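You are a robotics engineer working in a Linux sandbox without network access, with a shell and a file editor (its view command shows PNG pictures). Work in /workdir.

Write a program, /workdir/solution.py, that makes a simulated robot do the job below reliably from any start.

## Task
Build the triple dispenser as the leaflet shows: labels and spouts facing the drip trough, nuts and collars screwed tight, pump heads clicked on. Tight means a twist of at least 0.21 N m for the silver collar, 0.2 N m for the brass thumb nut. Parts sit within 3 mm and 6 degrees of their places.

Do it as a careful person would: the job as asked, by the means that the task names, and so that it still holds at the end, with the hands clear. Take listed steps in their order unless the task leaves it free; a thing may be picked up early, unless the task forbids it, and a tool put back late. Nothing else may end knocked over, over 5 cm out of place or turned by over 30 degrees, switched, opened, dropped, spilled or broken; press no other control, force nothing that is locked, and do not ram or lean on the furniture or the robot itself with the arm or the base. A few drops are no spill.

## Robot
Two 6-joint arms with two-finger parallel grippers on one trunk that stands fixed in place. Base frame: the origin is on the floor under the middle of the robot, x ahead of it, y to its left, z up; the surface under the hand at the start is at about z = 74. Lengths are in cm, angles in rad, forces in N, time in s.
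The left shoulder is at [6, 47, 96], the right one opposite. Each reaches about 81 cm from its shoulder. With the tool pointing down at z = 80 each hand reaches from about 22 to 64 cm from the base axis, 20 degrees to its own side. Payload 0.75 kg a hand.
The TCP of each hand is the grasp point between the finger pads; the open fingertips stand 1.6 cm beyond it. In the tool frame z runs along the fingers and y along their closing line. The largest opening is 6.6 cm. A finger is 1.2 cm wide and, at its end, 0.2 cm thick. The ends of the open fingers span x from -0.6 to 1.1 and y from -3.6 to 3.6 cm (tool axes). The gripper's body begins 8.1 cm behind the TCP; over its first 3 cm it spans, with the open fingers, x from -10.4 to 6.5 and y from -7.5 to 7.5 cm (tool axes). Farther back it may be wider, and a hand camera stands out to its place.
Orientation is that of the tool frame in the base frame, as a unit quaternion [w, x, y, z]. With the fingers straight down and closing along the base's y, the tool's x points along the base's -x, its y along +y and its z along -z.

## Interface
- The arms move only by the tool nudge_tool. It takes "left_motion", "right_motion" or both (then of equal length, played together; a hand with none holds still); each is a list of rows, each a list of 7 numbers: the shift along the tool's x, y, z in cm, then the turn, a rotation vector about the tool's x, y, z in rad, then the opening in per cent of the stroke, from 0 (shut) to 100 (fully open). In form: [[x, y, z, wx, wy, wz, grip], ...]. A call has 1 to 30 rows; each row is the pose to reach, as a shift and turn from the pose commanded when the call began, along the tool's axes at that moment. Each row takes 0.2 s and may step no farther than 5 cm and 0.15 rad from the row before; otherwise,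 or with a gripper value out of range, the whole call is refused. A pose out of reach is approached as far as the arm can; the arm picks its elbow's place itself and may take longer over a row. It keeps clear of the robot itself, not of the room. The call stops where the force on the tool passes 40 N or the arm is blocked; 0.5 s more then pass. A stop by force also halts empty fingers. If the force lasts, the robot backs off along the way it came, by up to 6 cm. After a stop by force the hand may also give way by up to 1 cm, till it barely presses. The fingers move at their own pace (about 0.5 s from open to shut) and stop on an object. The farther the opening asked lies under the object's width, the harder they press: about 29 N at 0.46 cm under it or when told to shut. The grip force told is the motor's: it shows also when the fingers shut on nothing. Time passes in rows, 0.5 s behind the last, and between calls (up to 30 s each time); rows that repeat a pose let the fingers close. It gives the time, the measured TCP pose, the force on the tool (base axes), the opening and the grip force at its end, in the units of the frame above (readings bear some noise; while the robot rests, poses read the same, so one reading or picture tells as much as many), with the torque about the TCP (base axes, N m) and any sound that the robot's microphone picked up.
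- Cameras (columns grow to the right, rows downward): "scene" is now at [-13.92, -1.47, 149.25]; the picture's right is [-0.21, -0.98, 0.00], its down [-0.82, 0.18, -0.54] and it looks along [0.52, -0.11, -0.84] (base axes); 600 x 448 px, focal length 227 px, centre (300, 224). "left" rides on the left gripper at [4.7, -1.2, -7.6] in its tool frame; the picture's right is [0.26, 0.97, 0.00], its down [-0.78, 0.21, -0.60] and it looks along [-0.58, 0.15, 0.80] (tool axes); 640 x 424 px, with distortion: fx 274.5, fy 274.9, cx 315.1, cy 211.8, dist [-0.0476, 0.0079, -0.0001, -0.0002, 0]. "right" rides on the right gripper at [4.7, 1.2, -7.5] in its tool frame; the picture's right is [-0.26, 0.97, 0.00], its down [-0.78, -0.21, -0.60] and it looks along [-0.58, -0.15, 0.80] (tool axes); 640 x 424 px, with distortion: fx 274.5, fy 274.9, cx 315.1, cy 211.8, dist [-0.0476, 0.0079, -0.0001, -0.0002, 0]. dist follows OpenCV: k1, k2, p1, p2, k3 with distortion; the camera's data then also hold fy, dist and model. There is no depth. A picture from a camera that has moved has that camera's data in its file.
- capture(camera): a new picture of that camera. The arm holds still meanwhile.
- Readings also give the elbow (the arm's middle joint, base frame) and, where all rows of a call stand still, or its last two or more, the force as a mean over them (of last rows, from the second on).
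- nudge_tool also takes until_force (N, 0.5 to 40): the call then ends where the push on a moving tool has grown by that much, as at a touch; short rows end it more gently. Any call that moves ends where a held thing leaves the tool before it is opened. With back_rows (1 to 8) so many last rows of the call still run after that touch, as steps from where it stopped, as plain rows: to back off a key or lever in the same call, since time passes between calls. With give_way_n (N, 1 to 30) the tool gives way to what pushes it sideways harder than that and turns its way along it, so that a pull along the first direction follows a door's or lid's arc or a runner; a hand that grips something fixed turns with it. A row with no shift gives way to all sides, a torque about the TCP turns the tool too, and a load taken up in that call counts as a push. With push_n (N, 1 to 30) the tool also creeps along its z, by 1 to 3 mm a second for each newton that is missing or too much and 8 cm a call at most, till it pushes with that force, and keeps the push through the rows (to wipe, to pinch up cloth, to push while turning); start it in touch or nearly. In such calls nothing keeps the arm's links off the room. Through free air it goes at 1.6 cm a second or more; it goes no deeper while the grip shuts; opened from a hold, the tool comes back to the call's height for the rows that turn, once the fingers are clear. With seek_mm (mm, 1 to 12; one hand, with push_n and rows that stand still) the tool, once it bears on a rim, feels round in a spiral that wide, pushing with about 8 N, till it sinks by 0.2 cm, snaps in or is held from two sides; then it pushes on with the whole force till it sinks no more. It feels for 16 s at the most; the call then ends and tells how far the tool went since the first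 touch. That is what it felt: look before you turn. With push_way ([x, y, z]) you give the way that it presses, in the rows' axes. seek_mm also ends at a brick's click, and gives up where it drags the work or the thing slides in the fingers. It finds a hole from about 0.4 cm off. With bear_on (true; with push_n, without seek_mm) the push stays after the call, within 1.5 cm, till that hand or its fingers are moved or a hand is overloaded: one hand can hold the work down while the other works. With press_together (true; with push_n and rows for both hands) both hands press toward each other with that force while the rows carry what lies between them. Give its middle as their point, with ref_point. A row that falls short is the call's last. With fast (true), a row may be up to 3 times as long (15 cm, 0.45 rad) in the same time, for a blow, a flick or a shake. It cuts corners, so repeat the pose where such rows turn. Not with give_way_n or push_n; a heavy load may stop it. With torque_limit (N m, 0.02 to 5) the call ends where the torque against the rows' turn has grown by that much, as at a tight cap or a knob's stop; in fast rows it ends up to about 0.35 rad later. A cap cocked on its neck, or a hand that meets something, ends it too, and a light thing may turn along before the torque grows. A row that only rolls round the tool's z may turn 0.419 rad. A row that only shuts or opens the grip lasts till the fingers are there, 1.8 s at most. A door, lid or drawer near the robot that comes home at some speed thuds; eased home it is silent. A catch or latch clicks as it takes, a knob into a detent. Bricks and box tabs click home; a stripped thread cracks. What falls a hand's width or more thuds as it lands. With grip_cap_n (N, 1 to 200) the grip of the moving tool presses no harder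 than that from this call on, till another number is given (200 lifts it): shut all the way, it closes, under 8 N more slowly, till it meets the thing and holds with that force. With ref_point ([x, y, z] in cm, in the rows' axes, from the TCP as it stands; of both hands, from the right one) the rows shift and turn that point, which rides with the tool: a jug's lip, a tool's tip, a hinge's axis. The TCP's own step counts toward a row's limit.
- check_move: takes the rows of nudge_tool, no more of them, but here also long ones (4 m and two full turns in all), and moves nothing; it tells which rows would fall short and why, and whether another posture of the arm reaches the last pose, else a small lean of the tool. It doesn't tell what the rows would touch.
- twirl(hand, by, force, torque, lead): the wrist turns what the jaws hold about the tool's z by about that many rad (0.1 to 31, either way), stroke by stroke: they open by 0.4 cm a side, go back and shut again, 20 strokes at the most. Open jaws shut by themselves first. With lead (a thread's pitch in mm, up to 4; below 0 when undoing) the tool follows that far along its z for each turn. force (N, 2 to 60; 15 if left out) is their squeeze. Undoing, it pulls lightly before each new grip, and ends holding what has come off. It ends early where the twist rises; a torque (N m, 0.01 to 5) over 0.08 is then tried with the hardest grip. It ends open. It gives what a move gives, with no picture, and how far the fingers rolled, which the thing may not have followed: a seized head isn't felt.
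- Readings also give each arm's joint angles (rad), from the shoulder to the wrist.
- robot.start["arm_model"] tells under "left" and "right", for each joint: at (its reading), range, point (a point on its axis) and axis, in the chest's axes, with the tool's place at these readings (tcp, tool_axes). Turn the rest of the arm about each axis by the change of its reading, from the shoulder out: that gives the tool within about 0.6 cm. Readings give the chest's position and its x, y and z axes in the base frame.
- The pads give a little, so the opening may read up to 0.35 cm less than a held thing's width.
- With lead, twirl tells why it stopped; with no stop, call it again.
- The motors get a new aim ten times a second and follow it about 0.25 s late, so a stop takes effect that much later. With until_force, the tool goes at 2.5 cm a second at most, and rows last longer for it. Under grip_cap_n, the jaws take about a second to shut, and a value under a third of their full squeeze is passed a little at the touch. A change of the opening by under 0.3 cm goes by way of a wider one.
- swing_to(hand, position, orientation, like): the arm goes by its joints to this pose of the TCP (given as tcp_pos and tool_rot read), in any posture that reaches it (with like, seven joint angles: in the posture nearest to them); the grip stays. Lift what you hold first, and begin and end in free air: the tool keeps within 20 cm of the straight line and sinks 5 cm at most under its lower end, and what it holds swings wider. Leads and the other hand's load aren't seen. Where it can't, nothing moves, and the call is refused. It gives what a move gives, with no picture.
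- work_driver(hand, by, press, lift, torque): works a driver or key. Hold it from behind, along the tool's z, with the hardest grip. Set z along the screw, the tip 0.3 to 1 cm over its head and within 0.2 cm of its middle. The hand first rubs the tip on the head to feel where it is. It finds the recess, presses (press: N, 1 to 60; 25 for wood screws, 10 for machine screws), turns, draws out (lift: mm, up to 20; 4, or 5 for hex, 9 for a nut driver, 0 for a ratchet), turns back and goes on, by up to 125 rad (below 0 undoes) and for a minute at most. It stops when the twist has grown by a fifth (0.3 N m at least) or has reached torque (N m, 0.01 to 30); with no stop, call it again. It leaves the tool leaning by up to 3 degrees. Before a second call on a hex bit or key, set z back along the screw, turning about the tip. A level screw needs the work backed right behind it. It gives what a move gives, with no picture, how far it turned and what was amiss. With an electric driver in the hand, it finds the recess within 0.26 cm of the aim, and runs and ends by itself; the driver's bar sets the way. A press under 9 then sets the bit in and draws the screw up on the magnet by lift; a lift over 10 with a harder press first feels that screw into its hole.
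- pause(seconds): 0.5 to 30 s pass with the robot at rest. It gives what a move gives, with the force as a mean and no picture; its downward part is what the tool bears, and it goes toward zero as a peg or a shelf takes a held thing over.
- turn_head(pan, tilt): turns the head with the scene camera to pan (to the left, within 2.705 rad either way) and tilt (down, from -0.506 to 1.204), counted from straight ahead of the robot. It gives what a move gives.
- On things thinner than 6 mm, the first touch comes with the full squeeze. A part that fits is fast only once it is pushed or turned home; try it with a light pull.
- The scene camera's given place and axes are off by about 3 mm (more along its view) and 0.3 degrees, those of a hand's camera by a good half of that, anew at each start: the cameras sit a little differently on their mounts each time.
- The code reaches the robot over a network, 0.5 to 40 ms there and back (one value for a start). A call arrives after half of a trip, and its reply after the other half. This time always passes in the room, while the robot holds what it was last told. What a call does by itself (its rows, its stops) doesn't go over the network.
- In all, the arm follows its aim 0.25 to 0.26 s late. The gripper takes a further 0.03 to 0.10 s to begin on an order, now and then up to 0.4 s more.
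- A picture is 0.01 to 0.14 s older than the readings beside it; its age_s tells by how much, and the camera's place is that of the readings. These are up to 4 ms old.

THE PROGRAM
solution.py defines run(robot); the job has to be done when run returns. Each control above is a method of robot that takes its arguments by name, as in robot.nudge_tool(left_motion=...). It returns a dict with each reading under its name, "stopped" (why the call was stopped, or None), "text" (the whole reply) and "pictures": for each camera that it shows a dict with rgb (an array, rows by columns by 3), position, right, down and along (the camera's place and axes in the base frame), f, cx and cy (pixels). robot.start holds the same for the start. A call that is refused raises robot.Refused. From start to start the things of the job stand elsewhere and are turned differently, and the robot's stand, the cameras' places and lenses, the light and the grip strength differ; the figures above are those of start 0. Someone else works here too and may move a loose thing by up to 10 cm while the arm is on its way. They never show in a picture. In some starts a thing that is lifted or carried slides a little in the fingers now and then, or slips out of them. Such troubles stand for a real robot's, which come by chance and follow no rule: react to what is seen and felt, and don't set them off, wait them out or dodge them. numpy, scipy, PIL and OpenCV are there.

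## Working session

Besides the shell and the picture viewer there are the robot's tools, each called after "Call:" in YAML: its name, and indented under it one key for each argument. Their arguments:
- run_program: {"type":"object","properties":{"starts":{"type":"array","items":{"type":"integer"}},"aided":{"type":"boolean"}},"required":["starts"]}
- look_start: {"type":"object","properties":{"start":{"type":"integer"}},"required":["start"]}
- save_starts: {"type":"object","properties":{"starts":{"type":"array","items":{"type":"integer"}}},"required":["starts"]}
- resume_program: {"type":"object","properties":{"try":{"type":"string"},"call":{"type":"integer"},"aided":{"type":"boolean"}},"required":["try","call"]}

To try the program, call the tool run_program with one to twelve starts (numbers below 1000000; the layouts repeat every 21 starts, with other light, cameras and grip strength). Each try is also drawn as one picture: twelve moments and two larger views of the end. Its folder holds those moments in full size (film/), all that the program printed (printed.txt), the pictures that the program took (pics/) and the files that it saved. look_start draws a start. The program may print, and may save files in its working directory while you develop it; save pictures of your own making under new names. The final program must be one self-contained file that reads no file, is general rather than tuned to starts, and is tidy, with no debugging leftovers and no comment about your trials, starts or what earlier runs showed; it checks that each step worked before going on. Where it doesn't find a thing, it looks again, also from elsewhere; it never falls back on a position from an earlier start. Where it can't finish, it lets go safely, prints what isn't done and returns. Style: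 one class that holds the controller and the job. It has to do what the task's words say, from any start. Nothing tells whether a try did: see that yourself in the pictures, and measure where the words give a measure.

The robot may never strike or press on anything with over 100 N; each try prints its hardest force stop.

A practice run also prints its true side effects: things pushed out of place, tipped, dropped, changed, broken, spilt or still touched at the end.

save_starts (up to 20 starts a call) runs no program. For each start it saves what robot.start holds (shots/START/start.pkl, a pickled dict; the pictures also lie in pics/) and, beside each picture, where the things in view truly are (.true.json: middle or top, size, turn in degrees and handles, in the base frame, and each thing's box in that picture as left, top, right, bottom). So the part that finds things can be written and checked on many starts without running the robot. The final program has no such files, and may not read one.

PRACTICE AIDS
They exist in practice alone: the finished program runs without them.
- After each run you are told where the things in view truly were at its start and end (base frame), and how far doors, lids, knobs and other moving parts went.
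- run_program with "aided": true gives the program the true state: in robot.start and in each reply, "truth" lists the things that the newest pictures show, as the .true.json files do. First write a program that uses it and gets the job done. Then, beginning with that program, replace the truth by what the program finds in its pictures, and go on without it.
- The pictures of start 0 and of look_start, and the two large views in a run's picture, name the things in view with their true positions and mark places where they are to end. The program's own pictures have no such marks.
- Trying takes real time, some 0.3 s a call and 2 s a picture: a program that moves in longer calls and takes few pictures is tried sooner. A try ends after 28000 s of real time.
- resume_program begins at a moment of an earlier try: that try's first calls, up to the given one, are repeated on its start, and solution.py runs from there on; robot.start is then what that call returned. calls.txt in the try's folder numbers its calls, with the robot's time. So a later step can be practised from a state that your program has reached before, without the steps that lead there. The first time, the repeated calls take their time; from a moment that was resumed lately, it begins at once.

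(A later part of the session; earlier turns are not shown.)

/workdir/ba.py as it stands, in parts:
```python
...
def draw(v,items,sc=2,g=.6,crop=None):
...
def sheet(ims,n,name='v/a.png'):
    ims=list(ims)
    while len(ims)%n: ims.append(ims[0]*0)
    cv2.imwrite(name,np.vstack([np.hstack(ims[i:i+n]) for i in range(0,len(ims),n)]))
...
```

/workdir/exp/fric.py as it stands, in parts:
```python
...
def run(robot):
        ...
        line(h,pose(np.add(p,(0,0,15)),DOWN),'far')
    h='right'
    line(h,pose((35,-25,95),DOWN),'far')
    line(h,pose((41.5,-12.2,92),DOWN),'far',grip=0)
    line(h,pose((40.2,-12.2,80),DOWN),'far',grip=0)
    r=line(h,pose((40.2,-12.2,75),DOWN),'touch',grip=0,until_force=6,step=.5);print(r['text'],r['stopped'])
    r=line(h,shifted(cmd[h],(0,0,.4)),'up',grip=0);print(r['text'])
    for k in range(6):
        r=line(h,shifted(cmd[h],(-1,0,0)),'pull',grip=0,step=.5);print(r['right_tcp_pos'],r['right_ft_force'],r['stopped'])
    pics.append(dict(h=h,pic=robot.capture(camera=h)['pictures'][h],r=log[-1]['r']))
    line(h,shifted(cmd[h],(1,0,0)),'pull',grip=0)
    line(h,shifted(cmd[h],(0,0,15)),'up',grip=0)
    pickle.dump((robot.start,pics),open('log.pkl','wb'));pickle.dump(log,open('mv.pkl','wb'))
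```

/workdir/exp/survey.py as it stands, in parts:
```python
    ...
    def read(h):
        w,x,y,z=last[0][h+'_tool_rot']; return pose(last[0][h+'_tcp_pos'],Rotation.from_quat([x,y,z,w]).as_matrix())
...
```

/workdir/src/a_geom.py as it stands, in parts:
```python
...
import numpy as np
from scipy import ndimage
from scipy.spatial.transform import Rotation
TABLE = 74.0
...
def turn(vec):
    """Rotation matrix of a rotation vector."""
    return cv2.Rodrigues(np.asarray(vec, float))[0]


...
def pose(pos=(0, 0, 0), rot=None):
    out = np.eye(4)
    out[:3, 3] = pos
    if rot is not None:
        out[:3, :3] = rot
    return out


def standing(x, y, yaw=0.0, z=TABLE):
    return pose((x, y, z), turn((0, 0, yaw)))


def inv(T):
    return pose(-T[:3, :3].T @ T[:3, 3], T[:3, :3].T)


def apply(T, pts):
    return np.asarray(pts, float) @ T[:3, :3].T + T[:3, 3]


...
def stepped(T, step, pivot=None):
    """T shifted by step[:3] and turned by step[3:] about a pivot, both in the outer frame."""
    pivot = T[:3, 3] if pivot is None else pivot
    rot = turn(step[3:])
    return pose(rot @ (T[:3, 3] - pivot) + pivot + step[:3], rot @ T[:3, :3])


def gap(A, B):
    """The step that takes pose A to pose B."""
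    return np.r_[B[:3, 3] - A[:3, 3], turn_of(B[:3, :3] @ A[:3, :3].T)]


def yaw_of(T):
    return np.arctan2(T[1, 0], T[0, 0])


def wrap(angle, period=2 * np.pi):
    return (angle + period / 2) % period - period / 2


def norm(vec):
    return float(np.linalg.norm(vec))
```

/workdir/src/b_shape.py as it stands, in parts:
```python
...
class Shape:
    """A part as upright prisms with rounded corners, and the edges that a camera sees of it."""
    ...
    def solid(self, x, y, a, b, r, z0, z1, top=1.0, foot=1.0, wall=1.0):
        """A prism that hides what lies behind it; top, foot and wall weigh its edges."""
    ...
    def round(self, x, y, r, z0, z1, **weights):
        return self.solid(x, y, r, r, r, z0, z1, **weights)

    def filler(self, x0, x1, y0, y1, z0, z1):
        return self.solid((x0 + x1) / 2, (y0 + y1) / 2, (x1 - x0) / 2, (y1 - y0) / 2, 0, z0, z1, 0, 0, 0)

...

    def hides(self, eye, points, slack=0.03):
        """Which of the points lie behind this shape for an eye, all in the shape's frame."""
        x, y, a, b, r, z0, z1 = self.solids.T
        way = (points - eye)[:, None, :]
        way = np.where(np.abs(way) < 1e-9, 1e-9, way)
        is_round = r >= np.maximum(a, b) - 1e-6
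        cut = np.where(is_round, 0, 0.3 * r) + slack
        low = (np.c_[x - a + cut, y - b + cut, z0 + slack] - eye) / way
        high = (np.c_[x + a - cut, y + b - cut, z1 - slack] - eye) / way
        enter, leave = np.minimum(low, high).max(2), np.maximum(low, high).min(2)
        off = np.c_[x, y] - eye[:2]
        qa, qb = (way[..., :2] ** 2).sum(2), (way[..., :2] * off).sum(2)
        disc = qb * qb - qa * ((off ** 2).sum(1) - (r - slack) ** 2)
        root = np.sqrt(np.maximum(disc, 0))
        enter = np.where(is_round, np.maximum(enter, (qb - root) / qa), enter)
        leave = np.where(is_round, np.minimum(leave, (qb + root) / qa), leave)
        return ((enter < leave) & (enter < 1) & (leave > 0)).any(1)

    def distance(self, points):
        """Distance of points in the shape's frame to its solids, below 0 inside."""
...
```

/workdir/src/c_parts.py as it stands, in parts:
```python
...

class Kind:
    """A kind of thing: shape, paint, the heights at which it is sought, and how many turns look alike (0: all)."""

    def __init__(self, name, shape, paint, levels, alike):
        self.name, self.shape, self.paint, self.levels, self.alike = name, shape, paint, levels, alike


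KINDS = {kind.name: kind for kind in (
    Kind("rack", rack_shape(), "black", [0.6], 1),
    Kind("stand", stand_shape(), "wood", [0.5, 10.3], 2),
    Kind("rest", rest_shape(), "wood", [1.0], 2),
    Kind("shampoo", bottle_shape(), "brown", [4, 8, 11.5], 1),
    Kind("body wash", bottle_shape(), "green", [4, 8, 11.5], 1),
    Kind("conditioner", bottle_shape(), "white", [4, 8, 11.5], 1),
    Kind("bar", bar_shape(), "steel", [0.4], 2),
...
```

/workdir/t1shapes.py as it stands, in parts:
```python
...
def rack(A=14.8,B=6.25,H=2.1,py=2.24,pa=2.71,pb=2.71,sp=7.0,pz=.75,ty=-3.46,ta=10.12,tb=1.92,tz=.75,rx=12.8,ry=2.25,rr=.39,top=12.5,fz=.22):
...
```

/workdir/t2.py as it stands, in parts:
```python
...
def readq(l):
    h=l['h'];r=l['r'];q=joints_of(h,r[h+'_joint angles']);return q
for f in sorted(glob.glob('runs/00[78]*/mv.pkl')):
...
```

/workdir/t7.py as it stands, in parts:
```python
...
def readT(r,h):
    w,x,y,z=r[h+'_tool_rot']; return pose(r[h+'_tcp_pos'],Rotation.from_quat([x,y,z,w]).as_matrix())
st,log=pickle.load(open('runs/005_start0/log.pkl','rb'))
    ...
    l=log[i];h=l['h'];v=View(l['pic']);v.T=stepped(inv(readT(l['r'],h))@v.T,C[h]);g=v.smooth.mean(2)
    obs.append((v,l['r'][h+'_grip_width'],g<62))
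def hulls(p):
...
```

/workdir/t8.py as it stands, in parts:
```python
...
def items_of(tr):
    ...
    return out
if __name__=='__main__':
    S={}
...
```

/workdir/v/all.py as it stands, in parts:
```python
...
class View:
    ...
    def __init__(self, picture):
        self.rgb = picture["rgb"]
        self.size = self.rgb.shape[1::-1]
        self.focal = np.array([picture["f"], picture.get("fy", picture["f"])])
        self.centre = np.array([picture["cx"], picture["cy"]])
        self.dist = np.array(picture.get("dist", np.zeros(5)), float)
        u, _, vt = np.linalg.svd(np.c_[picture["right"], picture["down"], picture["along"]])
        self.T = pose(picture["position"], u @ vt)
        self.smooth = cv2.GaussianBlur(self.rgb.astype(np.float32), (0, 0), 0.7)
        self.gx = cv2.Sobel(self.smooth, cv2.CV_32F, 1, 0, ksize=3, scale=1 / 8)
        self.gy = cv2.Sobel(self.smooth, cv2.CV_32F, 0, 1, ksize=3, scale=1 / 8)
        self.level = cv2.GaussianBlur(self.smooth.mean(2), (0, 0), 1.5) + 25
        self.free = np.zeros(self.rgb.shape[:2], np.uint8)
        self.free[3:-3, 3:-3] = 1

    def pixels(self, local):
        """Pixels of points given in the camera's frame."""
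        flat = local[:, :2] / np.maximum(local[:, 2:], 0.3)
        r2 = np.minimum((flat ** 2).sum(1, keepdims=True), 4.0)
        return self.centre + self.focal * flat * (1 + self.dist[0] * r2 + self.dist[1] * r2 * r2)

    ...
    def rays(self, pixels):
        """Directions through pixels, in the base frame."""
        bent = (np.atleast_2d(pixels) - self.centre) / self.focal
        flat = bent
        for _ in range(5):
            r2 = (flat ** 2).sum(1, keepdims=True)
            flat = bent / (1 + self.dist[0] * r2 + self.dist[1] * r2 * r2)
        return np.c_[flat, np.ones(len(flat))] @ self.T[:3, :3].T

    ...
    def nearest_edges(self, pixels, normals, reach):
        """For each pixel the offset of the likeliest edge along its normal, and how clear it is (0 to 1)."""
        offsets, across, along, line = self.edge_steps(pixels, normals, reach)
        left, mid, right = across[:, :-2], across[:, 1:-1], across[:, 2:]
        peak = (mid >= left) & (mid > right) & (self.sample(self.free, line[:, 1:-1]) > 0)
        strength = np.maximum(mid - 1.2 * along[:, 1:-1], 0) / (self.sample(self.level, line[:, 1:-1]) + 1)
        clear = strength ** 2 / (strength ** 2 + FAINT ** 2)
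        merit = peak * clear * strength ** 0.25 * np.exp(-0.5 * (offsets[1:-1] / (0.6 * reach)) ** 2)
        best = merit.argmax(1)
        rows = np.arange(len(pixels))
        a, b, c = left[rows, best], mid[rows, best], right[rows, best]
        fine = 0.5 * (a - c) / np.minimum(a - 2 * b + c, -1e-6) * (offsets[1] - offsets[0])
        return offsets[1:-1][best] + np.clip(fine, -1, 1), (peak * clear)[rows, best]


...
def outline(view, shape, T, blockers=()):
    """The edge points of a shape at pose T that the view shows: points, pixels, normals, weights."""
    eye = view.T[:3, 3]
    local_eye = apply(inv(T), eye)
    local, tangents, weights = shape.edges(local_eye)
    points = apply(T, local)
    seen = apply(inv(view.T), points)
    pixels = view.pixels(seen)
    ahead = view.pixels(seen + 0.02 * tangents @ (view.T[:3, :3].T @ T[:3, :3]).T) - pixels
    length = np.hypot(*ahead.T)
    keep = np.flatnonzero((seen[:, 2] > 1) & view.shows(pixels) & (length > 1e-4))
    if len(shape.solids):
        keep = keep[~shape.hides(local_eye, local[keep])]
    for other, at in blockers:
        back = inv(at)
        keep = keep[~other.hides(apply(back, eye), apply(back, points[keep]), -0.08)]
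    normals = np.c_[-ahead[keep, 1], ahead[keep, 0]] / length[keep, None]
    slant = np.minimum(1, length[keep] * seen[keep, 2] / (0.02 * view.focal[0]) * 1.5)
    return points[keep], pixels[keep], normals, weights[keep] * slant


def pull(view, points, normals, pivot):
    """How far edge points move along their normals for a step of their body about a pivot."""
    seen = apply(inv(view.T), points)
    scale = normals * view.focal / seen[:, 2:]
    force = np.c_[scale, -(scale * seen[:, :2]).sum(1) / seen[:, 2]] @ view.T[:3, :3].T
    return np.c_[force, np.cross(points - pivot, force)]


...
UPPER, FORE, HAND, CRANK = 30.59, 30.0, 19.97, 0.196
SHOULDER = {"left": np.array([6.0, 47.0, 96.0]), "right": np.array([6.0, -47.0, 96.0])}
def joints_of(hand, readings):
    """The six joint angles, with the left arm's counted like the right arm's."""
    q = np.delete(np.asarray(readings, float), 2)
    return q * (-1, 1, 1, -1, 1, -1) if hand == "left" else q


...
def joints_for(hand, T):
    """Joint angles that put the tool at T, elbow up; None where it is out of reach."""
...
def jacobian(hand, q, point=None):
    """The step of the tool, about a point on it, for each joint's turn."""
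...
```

View /workdir/v/a.png

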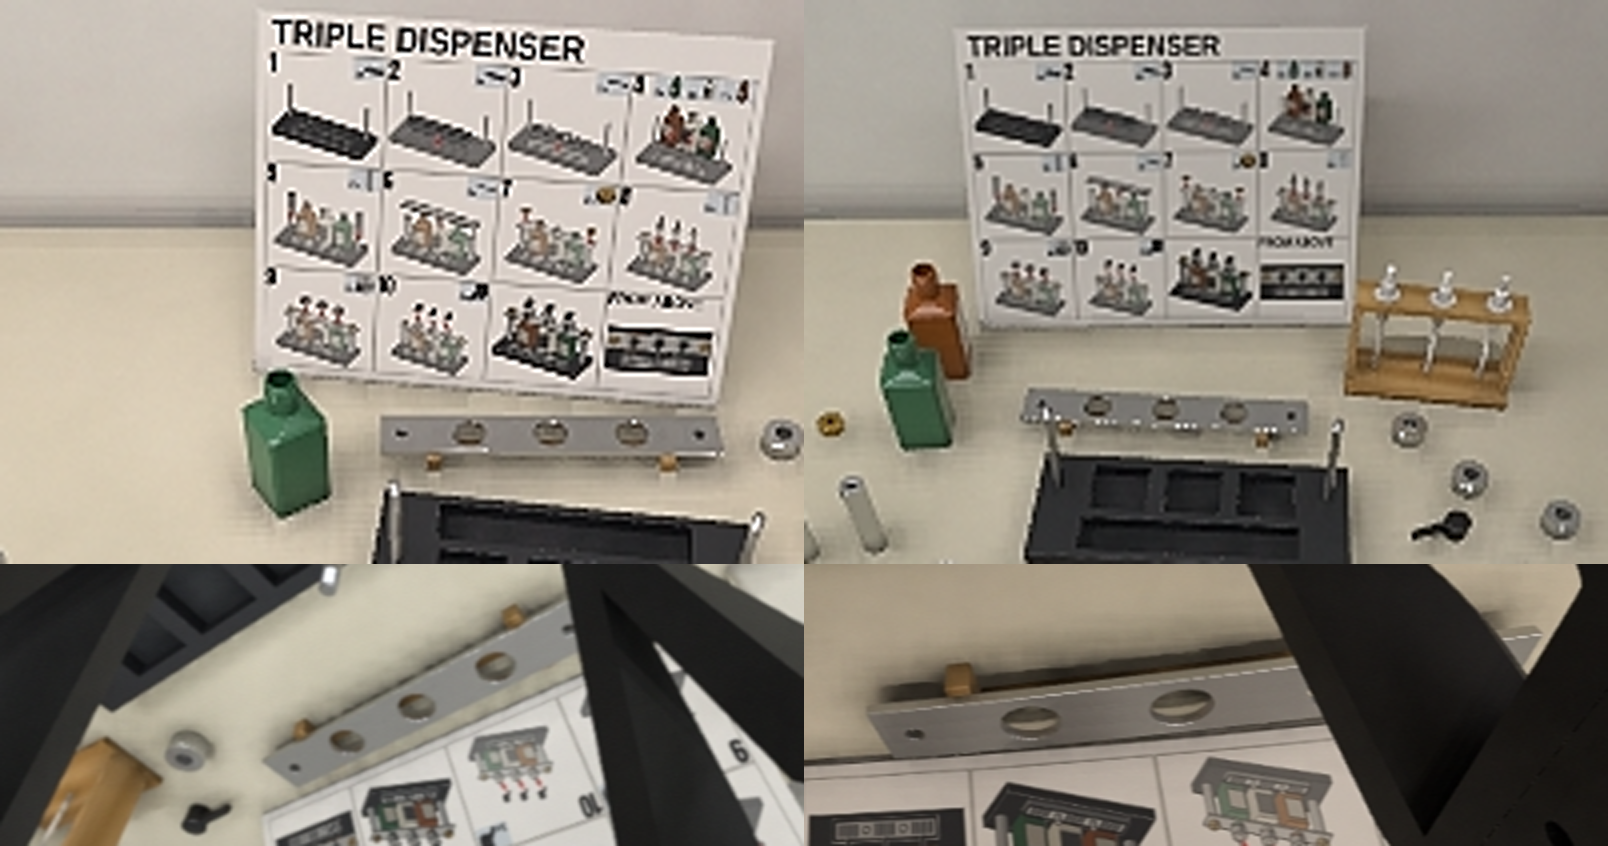

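```bash
cd /workdir && python - <<'E'
import re
s=open('src/c_parts.py').read()
s=s.replace('''class Kind:''','''def leaflet_shape():
    shape = Shape().filler(-21.2, 21.2, 0, 6, 0, 1).line((-21.2, 0, 0.3), (21.2, 0, 0.3), pitch=1)
    for step in range(10):
        shape.filler(-21.2, 21.2, 1.54 * step, 1.54 * step + 2, 2.63 * step, 2.63 * step + 2.63)
    return shape


class Kind:''')
s=s.replace('''    Kind("stand",''','''    Kind("leaflet", leaflet_shape(), "white", [0.5], 1),
    Kind("stand",''')
s=s.replace('''    shape = Shape().filler(-21.2, 21.2, 0, 6, 0, 1).line((-21.2, 0, 0.3), (21.2, 0, 0.3), pitch=1)
''','''    shape = Shape().filler(-21.2, 21.2, 0, 6, 0, 1).line((-21.2, -0.1, 0.3), (21.2, -0.1, 0.3), pitch=1)
    for side in (-21.3, 21.3):
        shape.line((side, 0, 0.3), (side, 15.4, 26.3), pitch=1)
''')
open('src/c_parts.py','w').write(s)

s=open('src/b_shape.py').read()
s=s.replace('''    def hides(self''','''    def corners(self):
        """For each solid, points whose hull is about that solid."""
        x, y, a, b, r, z0, z1 = self.solids.T[:, :, None]
        angle = (np.arange(24) + 0.5) * np.pi / 6
        cs, sn = np.cos(angle), np.sin(angle)
        return np.stack([x + np.sign(cs) * (a - r) + r * cs, y + np.sign(sn) * (b - r) + r * sn,
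                         np.where(np.arange(24) < 12, z0, z1)], -1)

    def hides(self''')
open('src/b_shape.py','w').write(s)
E
cat > src/d_view.py <<'E'


# ------------------------------------------------------------------ pictures

FAINT = 0.012
BINS = 12


def ramp(value, low, high):
    return np.clip((value - low) / (high - low), 0, 1)


def painted(paint, tint):
    """How well tints (log red/green, log green/blue, log green, each less the table's) fit a paint."""
    red, yellow, light = tint[..., 0], tint[..., 1], tint[..., 2]
    hue = red / np.maximum(yellow, 0.05)
    grey = ramp(yellow, -0.015, -0.045) * ramp(np.abs(red), 0.18, 0.12)
    return {
        "black": lambda: ramp(light, -0.55, -0.9) * ramp(np.abs(red), 0.2, 0.12) * ramp(yellow, 0.25, 0.15),
        "steel": lambda: grey * ramp(light, -1.15, -0.85),
        "white": lambda: grey * ramp(light, -0.9, -0.5),
        "brass": lambda: ramp(yellow, 0.15, 0.35) * ramp(hue, 0.5, 0.38) * ramp(red, 0.0, 0.04),
        "wood": lambda: ramp(yellow, 0.1, 0.25) * ramp(hue, 0.25, 0.36) * ramp(hue, 0.8, 0.62),
        "brown": lambda: ramp(red, 0.12, 0.25) * ramp(hue, 0.5, 0.65),
        "green": lambda: ramp(red, -0.1, -0.2) * ramp(yellow, -0.03, 0.03),
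        "table": lambda: ramp(np.abs(yellow), 0.05, 0.025) * ramp(np.abs(red), 0.05, 0.025) * ramp(light, -0.9, -0.6),
    }[paint]()


class View:
    """A picture with its lens, its pose, its colour gradients and the readings it was taken at."""

    def __init__(self, picture, camera="scene", reading=None):
        self.camera, self.reading = camera, reading
        self.rgb = picture["rgb"]
        self.size = self.rgb.shape[1::-1]
        self.focal = np.array([picture["f"], picture.get("fy", picture["f"])])
        self.centre = np.array([picture["cx"], picture["cy"]])
        self.dist = np.array(picture.get("dist", np.zeros(5)), float)
        u, _, vt = np.linalg.svd(np.c_[picture["right"], picture["down"], picture["along"]])
        self.T = self.given = pose(picture["position"], u @ vt)
        self.smooth = cv2.GaussianBlur(self.rgb.astype(np.float32), (0, 0), 0.7)
        self.gx = cv2.Sobel(self.smooth, cv2.CV_32F, 1, 0, ksize=3, scale=1 / 8)
        self.gy = cv2.Sobel(self.smooth, cv2.CV_32F, 0, 1, ksize=3, scale=1 / 8)
        self.level = cv2.GaussianBlur(mean_of(self.smooth), (0, 0), 1.5) + 25
        self.free = np.zeros(self.rgb.shape[:2], np.uint8)
        self.free[3:-3, 3:-3] = 1

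    @cached_property
    def tint(self):
        """Each pixel's colour against that of the table."""
        log = np.log(self.smooth + 4)
        tint = np.dstack([log[..., 0] - log[..., 1], log[..., 1] - log[..., 2], log[..., 1]])
        coarse = np.argwhere(self.free[::8, ::8])[:, ::-1] * 8
        spot = self.on_level(coarse, TABLE)
        on_table = (spot[:, 0] > 24) & (spot[:, 0] < 70) & (np.abs(spot[:, 1]) < 56) & (self.rays(coarse)[:, 2] < 0)
        samples = self.sample(tint, coarse[on_table] if on_table.sum() > 30 else coarse)
        cream = samples[(np.abs(samples[:, 0] - 0.04) < 0.1) & (samples[:, 1] > 0.03) & (samples[:, 1] < 0.26)]
        cream = cream if len(cream) > 10 else samples
        return tint - np.median(cream[cream[:, 2] >= np.median(cream[:, 2]) - 0.1], 0)

    @cached_property
    def ridges(self):
        """Edge contrast from 0 to 255 at each pixel, for each direction of the edge's normal."""
        xx, xy, yy = (mean_of(a * b) / self.level ** 2 for a, b in
                      ((self.gx, self.gx), (self.gx, self.gy), (self.gy, self.gy)))
        across = [cv2.sqrt(np.abs(xx * float(np.cos(a) ** 2) + xy * float(np.sin(2 * a)) + yy * float(np.sin(a) ** 2)))
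                  for a in np.arange(BINS) * np.pi / BINS]
        strength = [np.maximum(across[k] - 1.2 * across[k - BINS // 2], 0) for k in range(BINS)]
        return np.array([(255 * s / (s + 2 * FAINT)).astype(np.uint8) * self.free for s in strength])

    def pixels(self, local):
        """Pixels of points given in the camera's frame."""
        flat = local[:, :2] / np.maximum(local[:, 2:], 0.3)
        r2 = np.minimum(flat[:, :1] ** 2 + flat[:, 1:] ** 2, 4.0)
        return self.centre + self.focal * flat * (1 + self.dist[0] * r2 + self.dist[1] * r2 * r2)

    def project(self, points):
        return self.pixels(apply(inv(self.T), np.atleast_2d(points)))

    def rays(self, pixels):
        """Directions through pixels, in the base frame."""
        bent = (np.atleast_2d(pixels) - self.centre) / self.focal
        flat = bent
        for _ in range(5):
            r2 = (flat ** 2).sum(1, keepdims=True)
            flat = bent / (1 + self.dist[0] * r2 + self.dist[1] * r2 * r2)
        return np.c_[flat, np.ones(len(flat))] @ self.T[:3, :3].T

    def on_level(self, pixels, z):
        rays = self.rays(pixels)
        return self.T[:3, 3] + rays * ((z - self.T[2, 3]) / rays[:, 2:])

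    def shows(self, pixels):
        col, row = np.round(pixels).astype(int).T
        inside = (col >= 0) & (col < self.size[0]) & (row >= 0) & (row < self.size[1])
        return inside & (self.free[np.clip(row, 0, self.size[1] - 1), np.clip(col, 0, self.size[0] - 1)] > 0)

    def cover(self, image, points, value, rim=0):
        """Paints the hull of the points into an image of the picture's size."""
        local = apply(inv(self.T), points)
        if (local[:, 2] > 0.3).sum() > 2:
            hull = cv2.convexHull(np.clip(self.pixels(local), -3000, 3000).round().astype(np.int32))
            cv2.fillConvexPoly(image, hull, value)
            if rim:
                cv2.polylines(image, [hull], True, value, 2 * rim)

    @staticmethod
    def sample(image, pixels):
        grid = np.ascontiguousarray(pixels, np.float32).reshape(len(pixels), -1, 2)
        out = cv2.remap(image, grid, None, cv2.INTER_LINEAR, borderMode=cv2.BORDER_CONSTANT)
        return out.reshape(pixels.shape[:-1] + image.shape[2:])

    def nearest_edges(self, pixels, normals, reach):
        """For each pixel the offset of the likeliest edge along its normal, and how clear it is (0 to 1)."""
        offsets = np.arange(-np.ceil(reach) - 1, np.ceil(reach) + 1.1, 0.5 if reach < 4 else 1.0)
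        line = pixels[:, None] + offsets[:, None] * normals[:, None]
        side = np.c_[-normals[:, 1], normals[:, 0]][:, None] * 1.2
        gx, gy = (sum(self.sample(image, line + k * side) for k in (-1, 0, 1)) / 3 for image in (self.gx, self.gy))
        nx, ny = normals.T.astype(np.float32)[:, :, None, None]
        across, along = np.sqrt(mean_of((gx * nx + gy * ny) ** 2)), np.sqrt(mean_of((gy * nx - gx * ny) ** 2))
        left, mid, right = across[:, :-2], across[:, 1:-1], across[:, 2:]
        peak = (mid >= left) & (mid > right) & (self.sample(self.free, line[:, 1:-1]) > 0)
        strength = np.maximum(mid - 1.2 * along[:, 1:-1], 0) / (self.sample(self.level, line[:, 1:-1]) + 1)
        clear = strength ** 2 / (strength ** 2 + FAINT ** 2)
        merit = peak * clear * strength ** 0.25 * np.exp(-0.5 * (offsets[1:-1] / (0.6 * reach)) ** 2)
        best = merit.argmax(1)
        rows = np.arange(len(pixels))
        a, b, c = left[rows, best], mid[rows, best], right[rows, best]
        fine = 0.5 * (a - c) / np.minimum(a - 2 * b + c, -1e-6) * (offsets[1] - offsets[0])
        return offsets[1:-1][best] + np.clip(fine, -1, 1), (peak * clear)[rows, best]


def mean_of(colours):
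    return (colours[..., 0] + colours[..., 1] + colours[..., 2]) / 3


def outline(view, shape, T, blockers=()):
    """The edge points of a shape at pose T that the view shows: points, pixels, normals, weights."""
    eye = view.T[:3, 3]
    local_eye = apply(inv(T), eye)
    local, tangents, weights = shape.edges(local_eye)
    points = apply(T, local)
    seen = apply(inv(view.T), points)
    pixels = view.pixels(seen)
    ahead = view.pixels(seen + 0.02 * tangents @ (view.T[:3, :3].T @ T[:3, :3]).T) - pixels
    length = np.hypot(*ahead.T)
    keep = np.flatnonzero((seen[:, 2] > 1) & view.shows(pixels) & (length > 1e-4))
    if len(shape.solids) and len(keep):
        keep = keep[~shape.hides(local_eye, local[keep])]
    for other, at in blockers:
        if len(keep):
            back = inv(at)
            keep = keep[~other.hides(apply(back, eye), apply(back, points[keep]), -0.05)]
    normals = np.c_[-ahead[keep, 1], ahead[keep, 0]] / length[keep, None]
    slant = np.minimum(1, length[keep] * seen[keep, 2] / (0.02 * view.focal[0]) * 1.5)
    return points[keep], pixels[keep], normals, weights[keep] * slant


def pull(view, points, normals, pivot):
    """How far edge points move along their normals for a step of their body about a pivot."""
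    seen = apply(inv(view.T), points)
    scale = normals * view.focal / seen[:, 2:]
    force = np.c_[scale, -(scale * seen[:, :2]).sum(1) / seen[:, 2]] @ view.T[:3, :3].T
    return np.c_[force, np.cross(points - pivot, force)]


def match(view, shape, T, steps, pivot, blockers=()):
    """Tries every sum of one multiple of each (step, count) on a shape.

    Gives the edge contrast at the best pose, that pose, and the weight of the edges in view.
    """
    points, pixels, normals, weights = outline(view, shape, T, blockers)
    total = weights.sum()
    if total < 4:
        return 0.0, T, total
    some = np.searchsorted(np.cumsum(weights), (np.arange(96) + 0.5) / 96 * total)
    points, pixels, normals = points[some], pixels[some], normals[some]
    tries = np.stack(np.meshgrid(*(np.arange(-n, n + 1) for _, n in steps)), -1).reshape(-1, len(steps))
    moves = np.array([view.project(points + s[:3] + np.cross(s[3:], points - pivot)) - pixels for s, _ in steps])
    col, row = (np.clip(tries @ moves[..., k] + pixels[:, k] + 0.5, 0, view.size[k] - 1).astype(np.int32) for k in (0, 1))
    bins = np.round(np.arctan2(normals[:, 1], normals[:, 0]) / np.pi * BINS).astype(int) % BINS
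    score = view.ridges[bins, row, col].sum(1) / 255 / np.maximum(view.free[row, col].sum(1), 0.75 * len(some))
    best = (score * (1 - 0.04 * ((tries / [max(n, 1) for _, n in steps]) ** 2).sum(1))).argmax()
    return float(score[best]), stepped(T, tries[best] @ np.array([s for s, _ in steps]), pivot), total


def slide(view, kind, T, span, twist, blockers=()):
    """The match of a thing that may have moved by span and turned by twist on its level."""
    cell = max(1.3 * norm(T[:3, 3] - view.T[:3, 3]) / view.focal[0], span / 22)
    size = np.abs(kind.shape.corners()[..., :2]).max() if kind.alike or T[2, 2] < 0.9 else 0
    turns = min(int(np.ceil(twist * size / cell)), 5)
    axes = np.eye(6)
    steps = [(axes[0] * cell, int(np.ceil(span / cell))), (axes[1] * cell, int(np.ceil(span / cell))),
             (axes[5] * twist / max(turns, 1), turns)]
    return match(view, kind.shape, T, steps, T[:3, 3], blockers)
E
sed -i '1i from functools import cached_property\n' src/a_geom.py
cat > src/f_world.py <<'E'


# ------------------------------------------------------------------ the gripper's shape

def finger_hulls(width):
    """Blade and knuckle of both fingers as hulls of points, in the tool's frame."""
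    blade = [(x, y, 1.58 - d) for d in (0, 4.5) for x in (-0.17 - 0.357 * d, 0.8 + 0.205 * d)
             for y in (0.098 * d, 0.24 + 0.424 * d)]
    side = [(1.8 + 0.97 * np.cos(a), -4.52 + 0.97 * np.sin(a)) for a in np.arange(12) * np.pi / 6]
    knuckle = [(x, y, z) for x, z in side + [(-1.78, -2.9), (-2.5, -5.5), (1.42, -7.2)] for y in (0.58, 2.75)]
    return [(np.array(hull) + (0, width / 2, 0)) * (1, sign, 1) for hull in (blade, knuckle) for sign in (1, -1)]


def finger_edges(width):
    shape = Shape()
    for sign in (1, -1):
        y = width / 2
        shape.line((-0.237, sign * (y + 0.02), 1.375), (-1.237, sign * (y + 0.294), -1.425), pitch=0.2)
        shape.line((0.843, sign * (y + 0.324), 1.375), (1.253, sign * (y + 1.172), -0.625), pitch=0.15)
        shape.line((0, sign * y, 1.575), (0.65, sign * y, 1.575), pitch=0.08)
    return shape


def arm_hulls(hand, reading):
    """Rough hulls of an arm's gripper, forearm and upper arm."""
    tool, q = reading.pose, reading.joints
    cube = np.array([(x, y, z) for x in (-1, 1) for y in (-1, 1) for z in (-1, 1)], float)
    wrist = apply(tool, (0, 0, -HAND))
    elbow = SHOULDER[hand] + UPPER * (turn((0, 0, q[0])) @ turn((0, q[1] + CRANK, 0)))[:, 2]
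    boxes = [((0, 0, -9), (3, 8.5, 2.5)), ((-2.3, 0, -11), (9.5, 3.2, 4)), ((0, 0, -17), (4.5, 4.5, 6))]
    return ([apply(tool, hull * (1.1, 1.1, 1) + (0, 0, 0.4)) for hull in finger_hulls(reading.width)]
            + [apply(tool, np.array(middle) + cube * half) for middle, half in boxes]
            + [np.vstack([a + 5 * cube, b + 5 * cube]) for a, b in ((wrist, elbow), (elbow, SHOULDER[hand]))])


class Reading:
    """What one arm's motors tell."""

    def __init__(self, hand, reply):
        w, x, y, z = reply[hand + "_tool_rot"]
        self.pose = pose(reply[hand + "_tcp_pos"], Rotation.from_quat([x, y, z, w]).as_matrix())
        self.joints = joints_of(hand, reply[hand + "_joint angles"])
        self.width = reply[hand + "_grip_width"]
        self.force = np.array(reply[hand + "_ft_force"], float)


# ------------------------------------------------------------------ where things are

HANDS = ("left", "right")
ARM_ERROR = np.r_[[0.35] * 3, [0.045] * 3, [0.007] * 6, [0.004] * 9, [0.00025] * 9]
DRIFT = np.r_[[0.07] * 3, [0.003] * 3]


class Part:
    """A thing, at a pose on its parent: the table (None), another part, or a hand's name."""

    def __init__(self, kind, slot):
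        self.kind, self.name, self.shape, self.slot = kind, kind.name, kind.shape, slot
        self.parent, self.local = None, np.eye(4)
        self.faces = np.zeros(4)
        self.fitted = False


def carry(rot, origin, pivot):
    """Takes a step along the axes rot about origin to the base's axes and another pivot."""
    out = np.zeros((6, 6))
    out[:3, :3] = out[3:, 3:] = rot
    out[:3, 3:] = np.cross(rot.T, pivot - origin).T
    return out


class World:
    """A Kalman filter over the parts' poses, the cameras' mounts and the errors of the arms' readings."""

    def __init__(self):
        self.parts, self.readings = [], {}
        self.mean, self.cov = np.zeros(0), np.zeros((0, 0))
        self.error = {hand: self.new_slot(np.r_[ARM_ERROR, DRIFT]) for hand in HANDS}
        self.mount = {hand: self.new_slot([0.15] * 3 + [0.003] * 3) for hand in HANDS}
        self.mount["scene"] = self.new_slot([0.3, 0.3, 0.5] + [0.005] * 3)

    def new_slot(self, spread):
        start = len(self.mean)
        self.mean = np.r_[self.mean, np.zeros(len(spread))]
        self.cov = np.pad(self.cov, (0, len(spread)))
        self.cov[start:, start:] = np.diag(np.square(spread))
        return slice(start, len(self.mean))

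    def add(self, kind, T, parent=None):
        part = Part(kind, self.new_slot(np.zeros(6)))
        self.parts.append(part)
        self.put(part, T, parent)
        return part

    def named(self, name):
        return [part for part in self.parts if part.name == name]

    def put(self, part, T, parent=None, spread=(0.5, 0.5, 0.01, 0.001, 0.001, 0.05)):
        """Forgets where a part was; it is now at the base pose T, riding on parent."""
        part.parent, part.local = parent, inv(self.frame(parent)) @ T
        self.mean[part.slot] = 0
        self.cov[part.slot, :] = self.cov[:, part.slot] = 0
        self.loosen(part, spread)

    def loosen(self, part, spread, about=None):
        """Allows for a move of the part along and about the axes of a pose (else the base's axes at the part)."""
        here, rot = self.place(part)[:3, 3], self.frame(part.parent)[:3, :3]
        about = pose(here) if about is None else about
        mix = carry(rot.T, 0 * here, 0 * here) @ carry(about[:3, :3], about[:3, 3], here) * spread
        self.cov[part.slot, part.slot] += mix @ mix.T

    def note(self, hand, reading):
        """Takes an arm's new reading; the part of its error that is bound to the posture fades."""
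        if hand in self.readings:
            moved = gap(self.readings[hand].pose, reading.pose)
            kept = np.exp(-norm(moved[:3]) / 30 - norm(moved[3:]) / 1.5)
            drift = slice(self.error[hand].stop - 6, self.error[hand].stop)
            self.mean[drift] *= kept
            self.cov[drift, :] *= kept
            self.cov[:, drift] *= kept
            self.cov[drift, drift] += np.diag((1 - kept ** 2) * DRIFT ** 2)
        self.readings[hand] = reading

    @staticmethod
    def error_basis(hand, T, joints):
        away = T[:3, 3] - (42, 0.45 * SHOULDER[hand][1], 85)
        return np.hstack([np.eye(6), jacobian(hand, joints), np.kron(np.eye(6), away), np.eye(6)])

    def tool(self, hand):
        """The tool's true pose."""
        now = self.readings[hand]
        return stepped(now.pose, self.error_basis(hand, now.pose, now.joints) @ self.mean[self.error[hand]])

    def as_read(self, hand, T):
        """What the arm will read when the tool truly is at T."""
        joints = joints_for(hand, T)
        joints = self.readings[hand].joints if joints is None else joints
        return stepped(T, -self.error_basis(hand, T, joints) @ self.mean[self.error[hand]])

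    def frame(self, parent):
        if parent is None:
            return np.eye(4)
        return self.tool(parent) if parent in HANDS else self.place(parent)

    def place(self, part):
        """The part's pose in the base frame."""
        return self.frame(part.parent) @ stepped(part.local, self.mean[part.slot])

    def sway(self, body, pivot):
        """The step of a part or tool about a pivot for each change of the filter's state."""
        out = np.zeros((6, len(self.mean)))
        while isinstance(body, Part):
            out[:, body.slot] = carry(self.frame(body.parent)[:3, :3], self.place(body)[:3, 3], pivot)
            body = body.parent
        if body is not None:
            now = self.readings[body]
            out[:, self.error[body]] = carry(np.eye(3), now.pose[:3, 3], pivot) @ self.error_basis(body, now.pose, now.joints)
        return out

    def aim(self, view):
        """Gives the view its true pose; returns the camera's step for each change of the state."""
        slot = self.mount[view.camera]
        if view.camera == "scene":
            view.T, rot, out = stepped(view.given, self.mean[slot]), np.eye(3), self.sway(None, None)
        else:
            if self.readings[view.camera] is not view.reading:
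                self.note(view.camera, view.reading)
            tool = self.tool(view.camera)
            view.T, rot = tool @ stepped(inv(view.reading.pose) @ view.given, self.mean[slot]), tool[:3, :3]
            out = self.sway(view.camera, view.T[:3, 3])
        out[:, slot] = carry(rot, np.zeros(3), np.zeros(3))
        return out

    def view(self, picture, camera):
        """The picture as a view, with the arms masked."""
        view = View(picture, camera, self.readings.get(camera))
        self.aim(view)
        for hand in HANDS:
            now = self.readings[hand]
            if hand == camera:
                for hull in finger_hulls(now.width):
                    view.cover(view.free, apply(self.tool(hand), hull), 0, 3)
            else:
                for hull in arm_hulls(hand, now):
                    view.cover(view.free, hull, 0)
        return view

    def blockers(self, view, part=None, T=None, shape=None):
        """The other parts that may hide some of a part, or of a shape at T."""
        def cone(shape, T):
            corners = apply(T, shape.corners().reshape(-1, 3)) - view.T[:3, 3]
            rays = corners / np.linalg.norm(corners, axis=1, keepdims=True)
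            middle = rays.mean(0) / norm(rays.mean(0))
            return middle, np.arccos(np.clip((rays @ middle).min(), -1, 1))

        way, width = cone(shape or part.shape, self.place(part) if T is None else T)
        others = [(other.shape, self.place(other)) for other in self.parts if other is not part]
        cones = [cone(*other) for other in others]
        return [other for other, (axis, half) in zip(others, cones) if way @ axis > np.cos(min(width + half, 3))]

    def learn_mount(self, picture, hand):
        """Finds how the camera sits on the gripper from the edges of the open fingers."""
        view = View(picture, hand, self.readings[hand])
        given, step = inv(view.reading.pose) @ view.given, np.zeros(6)
        prior = np.diag(np.r_[[0.15] * 3, [0.003] * 3] ** -2)
        for reach in (14, 10, 7, 4, 3, 2):
            view.T = stepped(given, step)
            points, pixels, normals, weights = outline(view, finger_edges(view.reading.width), np.eye(4))
            offsets, clear = view.nearest_edges(pixels, normals, reach)
            sides = np.array([view.sample(view.level, pixels + (offsets + k)[:, None] * normals) for k in (-3, 3)])
            weights = 0.3 * clear * (sides.max(0) > 1.4 * sides.min(0)) / (1 + (offsets / (0.5 * reach)) ** 2) ** 2
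            slope = -pull(view, points, normals, view.T[:3, 3])
            known = slope.T @ (slope * weights[:, None]) + prior
            step = step + np.linalg.solve(known, slope.T @ (weights * offsets) - prior @ step)
        slot = self.mount[hand]
        self.mean[slot], self.cov[slot, slot] = step, np.linalg.inv(known)

    def observe(self, view, parts, hints=()):
        """Fits the edges of the parts to the view; hints are (part, pose at which it seems to be).

        Gives for each part in view the share of its edges that were found and their weight.
        """
        camera = self.aim(view)
        start = self.mean.copy()
        if hints:
            terms = []
            for part, seems in hints:
                T = self.place(part)
                points, _, normals, weights = outline(view, part.shape, seems)
                slope = pull(view, points, normals, view.T[:3, 3])
                offsets = slope @ carry(np.eye(3), T[:3, 3], view.T[:3, 3]) @ gap(T, seems)
                terms.append((self.sway(part, view.T[:3, 3]) - camera, slope, offsets, weights * 20 / (weights.sum() + 20)))
            self.weigh(terms, start)
        edges, found, terms = {}, {}, []
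        for turn_no, limit in enumerate((6, 4, 3, 2, 1.6)):
            camera, eye, terms = self.aim(view), view.T[:3, 3], []
            for part in parts:
                T = self.place(part)
                if turn_no in (0, 2):
                    points, _, normals, weights = outline(view, part.shape, T)
                    if weights.sum() >= 3:
                        points, _, normals, weights = outline(view, part.shape, T, self.blockers(view, part))
                    some = slice(None, None, 1 + len(points) // 250)
                    edges[part] = apply(inv(T), points[some]), normals[some], weights[some] * some.step
                local, normals, weights = edges[part]
                if weights.sum() < 3:
                    continue
                points = apply(T, local)
                slope, sway = pull(view, points, normals, eye), self.sway(part, eye) - camera
                scale = view.focal[0] / norm(points.mean(0) - eye)
                doubt = np.sqrt(np.median(((slope @ (sway @ self.cov @ sway.T)) * slope).sum(1)))
                reach = float(np.clip(2.5 * doubt, 1.6, limit * max(1, scale / 16)))
                offsets, clear = view.nearest_edges(view.project(points), normals, reach)
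                good = weights * clear / (1 + (offsets / (0.55 * reach)) ** 2) ** 2
                found[part] = good.sum() / weights.sum(), weights.sum()
                if found[part][0] > (0.1 if turn_no < 3 else 0.25):
                    noise = 0.35 ** 2 + (0.015 * scale) ** 2
                    terms.append((sway, slope, offsets, good / noise * 25 / (good.sum() + 25)))
            gain = self.weigh(terms, start)
        if terms:
            self.cov = self.cov - gain
            self.cov = (self.cov + self.cov.T) / 2
        for part in self.parts:
            part.local = stepped(part.local, self.mean[part.slot])
            self.mean[part.slot] = 0
        self.aim(view)
        return found

    def weigh(self, terms, start):
        """One step of the filter from the state start; gives what it would take off the covariance."""
        if not terms:
            self.mean = start.copy()
            return None
        sway = np.vstack([term[0] for term in terms])
        known = block_diag(*(slope.T @ (slope * weights[:, None]) for _, slope, _, weights in terms))
        push = np.concatenate([slope.T @ (weights * offsets) for _, slope, offsets, weights in terms])
        spread = self.cov @ sway.T
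        gain = np.linalg.solve((np.eye(len(known)) + known @ sway @ spread).T, spread.T).T
        self.mean = start + gain @ (push + known @ sway @ (self.mean - start))
        return gain @ known @ spread.T
E
sed -i 's/^from scipy import ndimage/from scipy import ndimage\nfrom scipy.linalg import block_diag/' src/a_geom.py
cat > src/g_find.py <<'E'


# ------------------------------------------------------------------ finding things

CELL = 0.35
WHOLE_TABLE = (20, 84, -64, 64)


def stencil(kind, rest, level):
    """The cut through a resting shape at a level, less a band around it, on the search grid."""
    half = int((np.linalg.norm(apply(rest, kind.shape.corners())[..., :2], axis=-1).max() + 1.5) / CELL)
    x, y = np.meshgrid(*[np.arange(-half, half + 1) * CELL] * 2, indexing="ij")
    inside = kind.shape.distance(apply(inv(rest), np.c_[x.ravel(), y.ravel(), np.full(x.size, level)])).reshape(x.shape) < 0.03
    away = ndimage.distance_transform_edt(~inside) * CELL
    band = (away > 0.4) & (away < 1.3)
    return (inside / max(inside.sum(), 1) - band / band.sum()).astype(np.float32)


class Search:
    """Looks for kinds of things in several views at once, leaving out what is known."""

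    def __init__(self, world, views, area=WHOLE_TABLE, without=()):
        self.world, self.views = world, views
        self.x, self.y = np.meshgrid(np.arange(area[0], area[1], CELL), np.arange(area[2], area[3], CELL), indexing="ij")
        self.roofs = [np.zeros(view.free.shape, np.float32) for view in views]
        self.known = []
        for part in world.parts:
            if part not in without:
                self.leave_out(part.shape, world.place(part))

    def leave_out(self, shape, T):
        self.known.append((shape, T))
        for view, roof in zip(self.views, self.roofs):
            own = np.zeros_like(roof)
            for corners in sorted(apply(T, shape.corners()), key=lambda c: c[:, 2].max()):
                view.cover(own, corners, float(corners[:, 2].max()), 1)
            np.maximum(roof, own, out=roof)

    def paint_map(self, paint, level):
        """How much of a paint the views show at each cell of a level over the table."""
        cells = np.c_[self.x.ravel(), self.y.ravel(), np.full(self.x.size, TABLE + level)].astype(np.float32)
        total, weight = 0, 0.05
        for view, roof in zip(self.views, self.roofs):
            local = apply(inv(view.T), cells)
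            pixels = view.pixels(local).reshape(self.x.shape + (2,))
            sharp = np.minimum(view.focal[0] / np.maximum(local[:, 2], 1) / 8, 1.5).reshape(self.x.shape) * (local[:, 2] > 2).reshape(self.x.shape)
            clear = sharp * view.sample(view.free, pixels) * (view.sample(roof, pixels) < TABLE + level - 0.6)
            total, weight = total + clear * painted(paint, view.sample(view.tint, pixels)), weight + clear
        return (total / weight).astype(np.float32)

    def candidates(self, kind, rest, levels, count):
        """The likeliest poses by colour alone."""
        maps = [self.paint_map(kind.paint, level) for level in levels]
        stencils = [stencil(kind, rest, level) for level in levels]
        period = 2 * np.pi / (4 if len(kind.levels) == 3 else kind.alike or 1) if rest[2, 2] > 0.9 else 2 * np.pi
        steps = int(period / np.clip(3.5 / (len(stencils[0]) * CELL), 0.12, 0.3)) if kind.alike or rest[2, 2] < 0.9 else 1
        best, yaws = np.full(self.x.shape, -1, np.float32), np.zeros(self.x.shape)
        for yaw in np.arange(steps) * period / steps:
            score = 0
            for image, cut in zip(maps, stencils):
                spin = cv2.getRotationMatrix2D((len(cut) // 2,) * 2, np.degrees(yaw), 1)
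                score = score + cv2.filter2D(image, -1, cv2.warpAffine(cut, spin, cut.shape), borderType=cv2.BORDER_CONSTANT)
            yaws[score > best] = yaw
            best = np.maximum(best, score)
        best /= len(levels)
        peaks = np.argwhere((best == ndimage.maximum_filter(best, 9)) & (best > 0.08))
        peaks = sorted(map(tuple, peaks), key=lambda p: -best[p])[:count]
        return [(best[p], standing(self.x[p], self.y[p], yaws[p]) @ rest) for p in peaks], period / steps

    def confirm(self, kind, T, twist):
        """The edge contrast that the best views show for a thing near T, and where they show it."""
        seen = [outline(view, kind.shape, T)[3].sum() * view.focal[0] / norm(T[:3, 3] - view.T[:3, 3]) for view in self.views]
        scores, steps, weights = [], [], []
        for k in np.argsort(seen)[::-1][:4]:
            view = self.views[k]
            if seen[k] > 0.2 * max(seen):
                score, at, weight = slide(view, kind, T, 1.0, twist, self.known)
                scores.append(score)
                steps.append(gap(T, at))
                weights.append(weight * view.focal[0] / norm(T[:3, 3] - view.T[:3, 3]) + 1e-6)
        if not scores:
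            return 0.0, T
        return np.average(scores, weights=weights), stepped(T, np.average(steps, 0, weights * (np.array(scores) + 0.01) ** 4))

    def find(self, kind, count=1, rest=None, levels=None):
        """Up to count (score, pose) of a kind, best first."""
        rest = np.eye(4) if rest is None else rest
        candidates, step = self.candidates(kind, rest, levels or kind.levels, count + 3)
        scored = []
        for colour, T in candidates:
            if colour < 0.35 * candidates[min(count, len(candidates)) - 1][0]:
                continue
            ways = [T, T @ pose(rot=turn((0, 0, np.pi)))] if kind.name in ("rack", "leaflet") else [T]
            edge, T = max((self.confirm(kind, way, min(0.8 * step, 0.25)) for way in ways), key=lambda c: c[0])
            scored.append((np.sqrt(colour) * edge ** 2, T, colour, edge))
        chosen = []
        for entry in sorted(scored, key=lambda c: -c[0]):
            if all(norm(gap(entry[1], other[1])[:3]) > 2.0 for other in chosen):
                chosen.append(entry)
        return chosen
E
cat > t11.py <<'E'
import os;os.environ['OMP_NUM_THREADS']=os.environ['OPENBLAS_NUM_THREADS']='1'
from t8 import *
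import time
cv2.setNumThreads(1)
def survey(s,run='008',verbose=True):
    st,log=pickle.load(open(f'runs/{run}_start{s}/log.pkl','rb'));tr=items_of(log[0]['truth'])
    W=World();views=[];t=time.time()
    for i,l in enumerate(log[:11]):
        for h in HANDS: W.note(h,Reading(h,l['r']))
        if i in(1,2): W.learn_mount(l['pic'],l['h'])
        views.append(W.view(l['pic'],l['h']))
    def err(k,T):
        c=[(norm(gap(T,X)[:2]),X) for n,X in tr if n==k]
        if not c: return '-'
        d,X=min(c,key=lambda a:a[0]);al=4 if k in('shampoo','body wash','conditioner') else KINDS[k].alike
        return f'{d:.2f}'+(f'/{np.degrees(wrap(yaw_of(T)-yaw_of(X),2*np.pi/al)):.0f}' if al else '')
    c=Search(W,views[:1]).find(KINDS['rack']);rack=W.add(KINDS['rack'],c[0][1]);W.observe(views[0],[rack])
    out=[f'rack {c[0][0]:.2f} {err("rack",W.place(rack))}']
    for h in HANDS:
        own=[v for v in views if v.camera==h];x,y=W.place(rack)[:2,3]
        v=max(own,key=lambda v:outline(v,rack.shape,W.place(rack))[3].sum())
        c=Search(W,[v],(x-14,x+14,y-22,y+22),[rack]).find(rack.kind);T=c[0][1]
        if abs(wrap(yaw_of(T)-yaw_of(W.place(rack))))>1.5: T=T@pose(rot=turn((0,0,np.pi)))
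        f=W.observe(v,[rack],[(rack,T)]);out.append(f'{h} {c[0][0]:.2f} {f[rack][0]:.2f}')
        for v in own: W.observe(v,[rack])
    for v in views: W.aim(v)
    S=Search(W,views);t1=time.time()-t
    for k,n in dict(leaflet=1,stand=1,shampoo=1,**{'body wash':1},conditioner=1,bar=1,trough=1,grid=1,sleeve=2,nut=2,collar=3,head=3).items():
        c=S.find(KINDS[k],n);out.append('\n  '*(k in('leaflet','bar','nut'))+k+':'+' '.join(f'{a[0]:.2f}({a[2]:.2f},{a[3]:.2f})'+(f'[{err(k,a[1])}]' if i<n else '') for i,a in enumerate(c[:n+1])))
        for a in c[:n]:
            p=W.add(KINDS[k],a[1]);S.leave_out(p.shape,a[1])
            if k=='stand':
                for j in(-1,0,1): T=a[1]@pose((5.5*j,0,1.05));W.add(KINDS['pump'],T,p);S.leave_out(KINDS['pump'].shape,T)
    t2=time.time()-t
    for v in views: W.observe(v,W.parts)
    if verbose: print(s,*out,'\n  final',*[err(p.name,W.place(p)) for p in W.parts],f't {t1:.1f} {t2:.1f} {time.time()-t:.1f}')
    return W,views
if __name__=='__main__':
    for s in map(int,sys.argv[1:]): W,views=survey(s)
    sheet([draw(v,[(p.shape,W.place(p)) for p in W.parts],1,.8) for v in views[1:10]],3)
E
time python t11.py 14
```

```text
14 rack 0.36 0.43/0 left 0.16 0.49 right 0.06 0.05 
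  leaflet:0.19(0.53,0.51)[-] 0.17(0.53,0.48) stand:0.21(0.48,0.55)[-] 0.14(0.39,0.47) shampoo:0.32(0.46,0.69)[0.63/3] body wash:0.26(0.43,0.64)[0.50/13] 0.03(0.21,0.25) conditioner:0.10(0.31,0.42)[0.29/28] 0.03(0.36,0.23) 
  bar:0.11(0.54,0.38)[60.87/-3] 0.08(0.59,0.32) trough:0.35(0.68,0.65)[0.90/-0] 0.22(0.73,0.51) grid:0.34(0.71,0.64)[0.87/0] 0.15(0.67,0.43) sleeve:0.27(0.65,0.58)[0.36] 0.26(0.57,0.59)[0.45] 0.08(0.62,0.33) 
  nut:0.48(0.66,0.77)[-] 0.41(0.66,0.71)[-] collar:0.33(0.65,0.64)[1.33] 0.25(0.55,0.58)[13.35] 0.24(0.60,0.56)[0.99] 0.07(0.59,0.31) head:0.18(0.68,0.47)[28.65/-27] 0.13(0.63,0.40)[33.27/155] 0.13(0.63,0.40)[49.89/155] 0.13(0.69,0.39) 
  final 0.44/-1 - - 0.34 0.33 0.60 0.61/2 0.58/6 0.74/31 60.87/-3 0.51/0 0.75/-0 0.70 0.32 - - 1.30 13.12 0.59 28.58/-27 33.27/155 49.89/155 t 3.9 15.3 18.3
real	0m20.690s
user	0m20.103s
sys	0m0.389s
```

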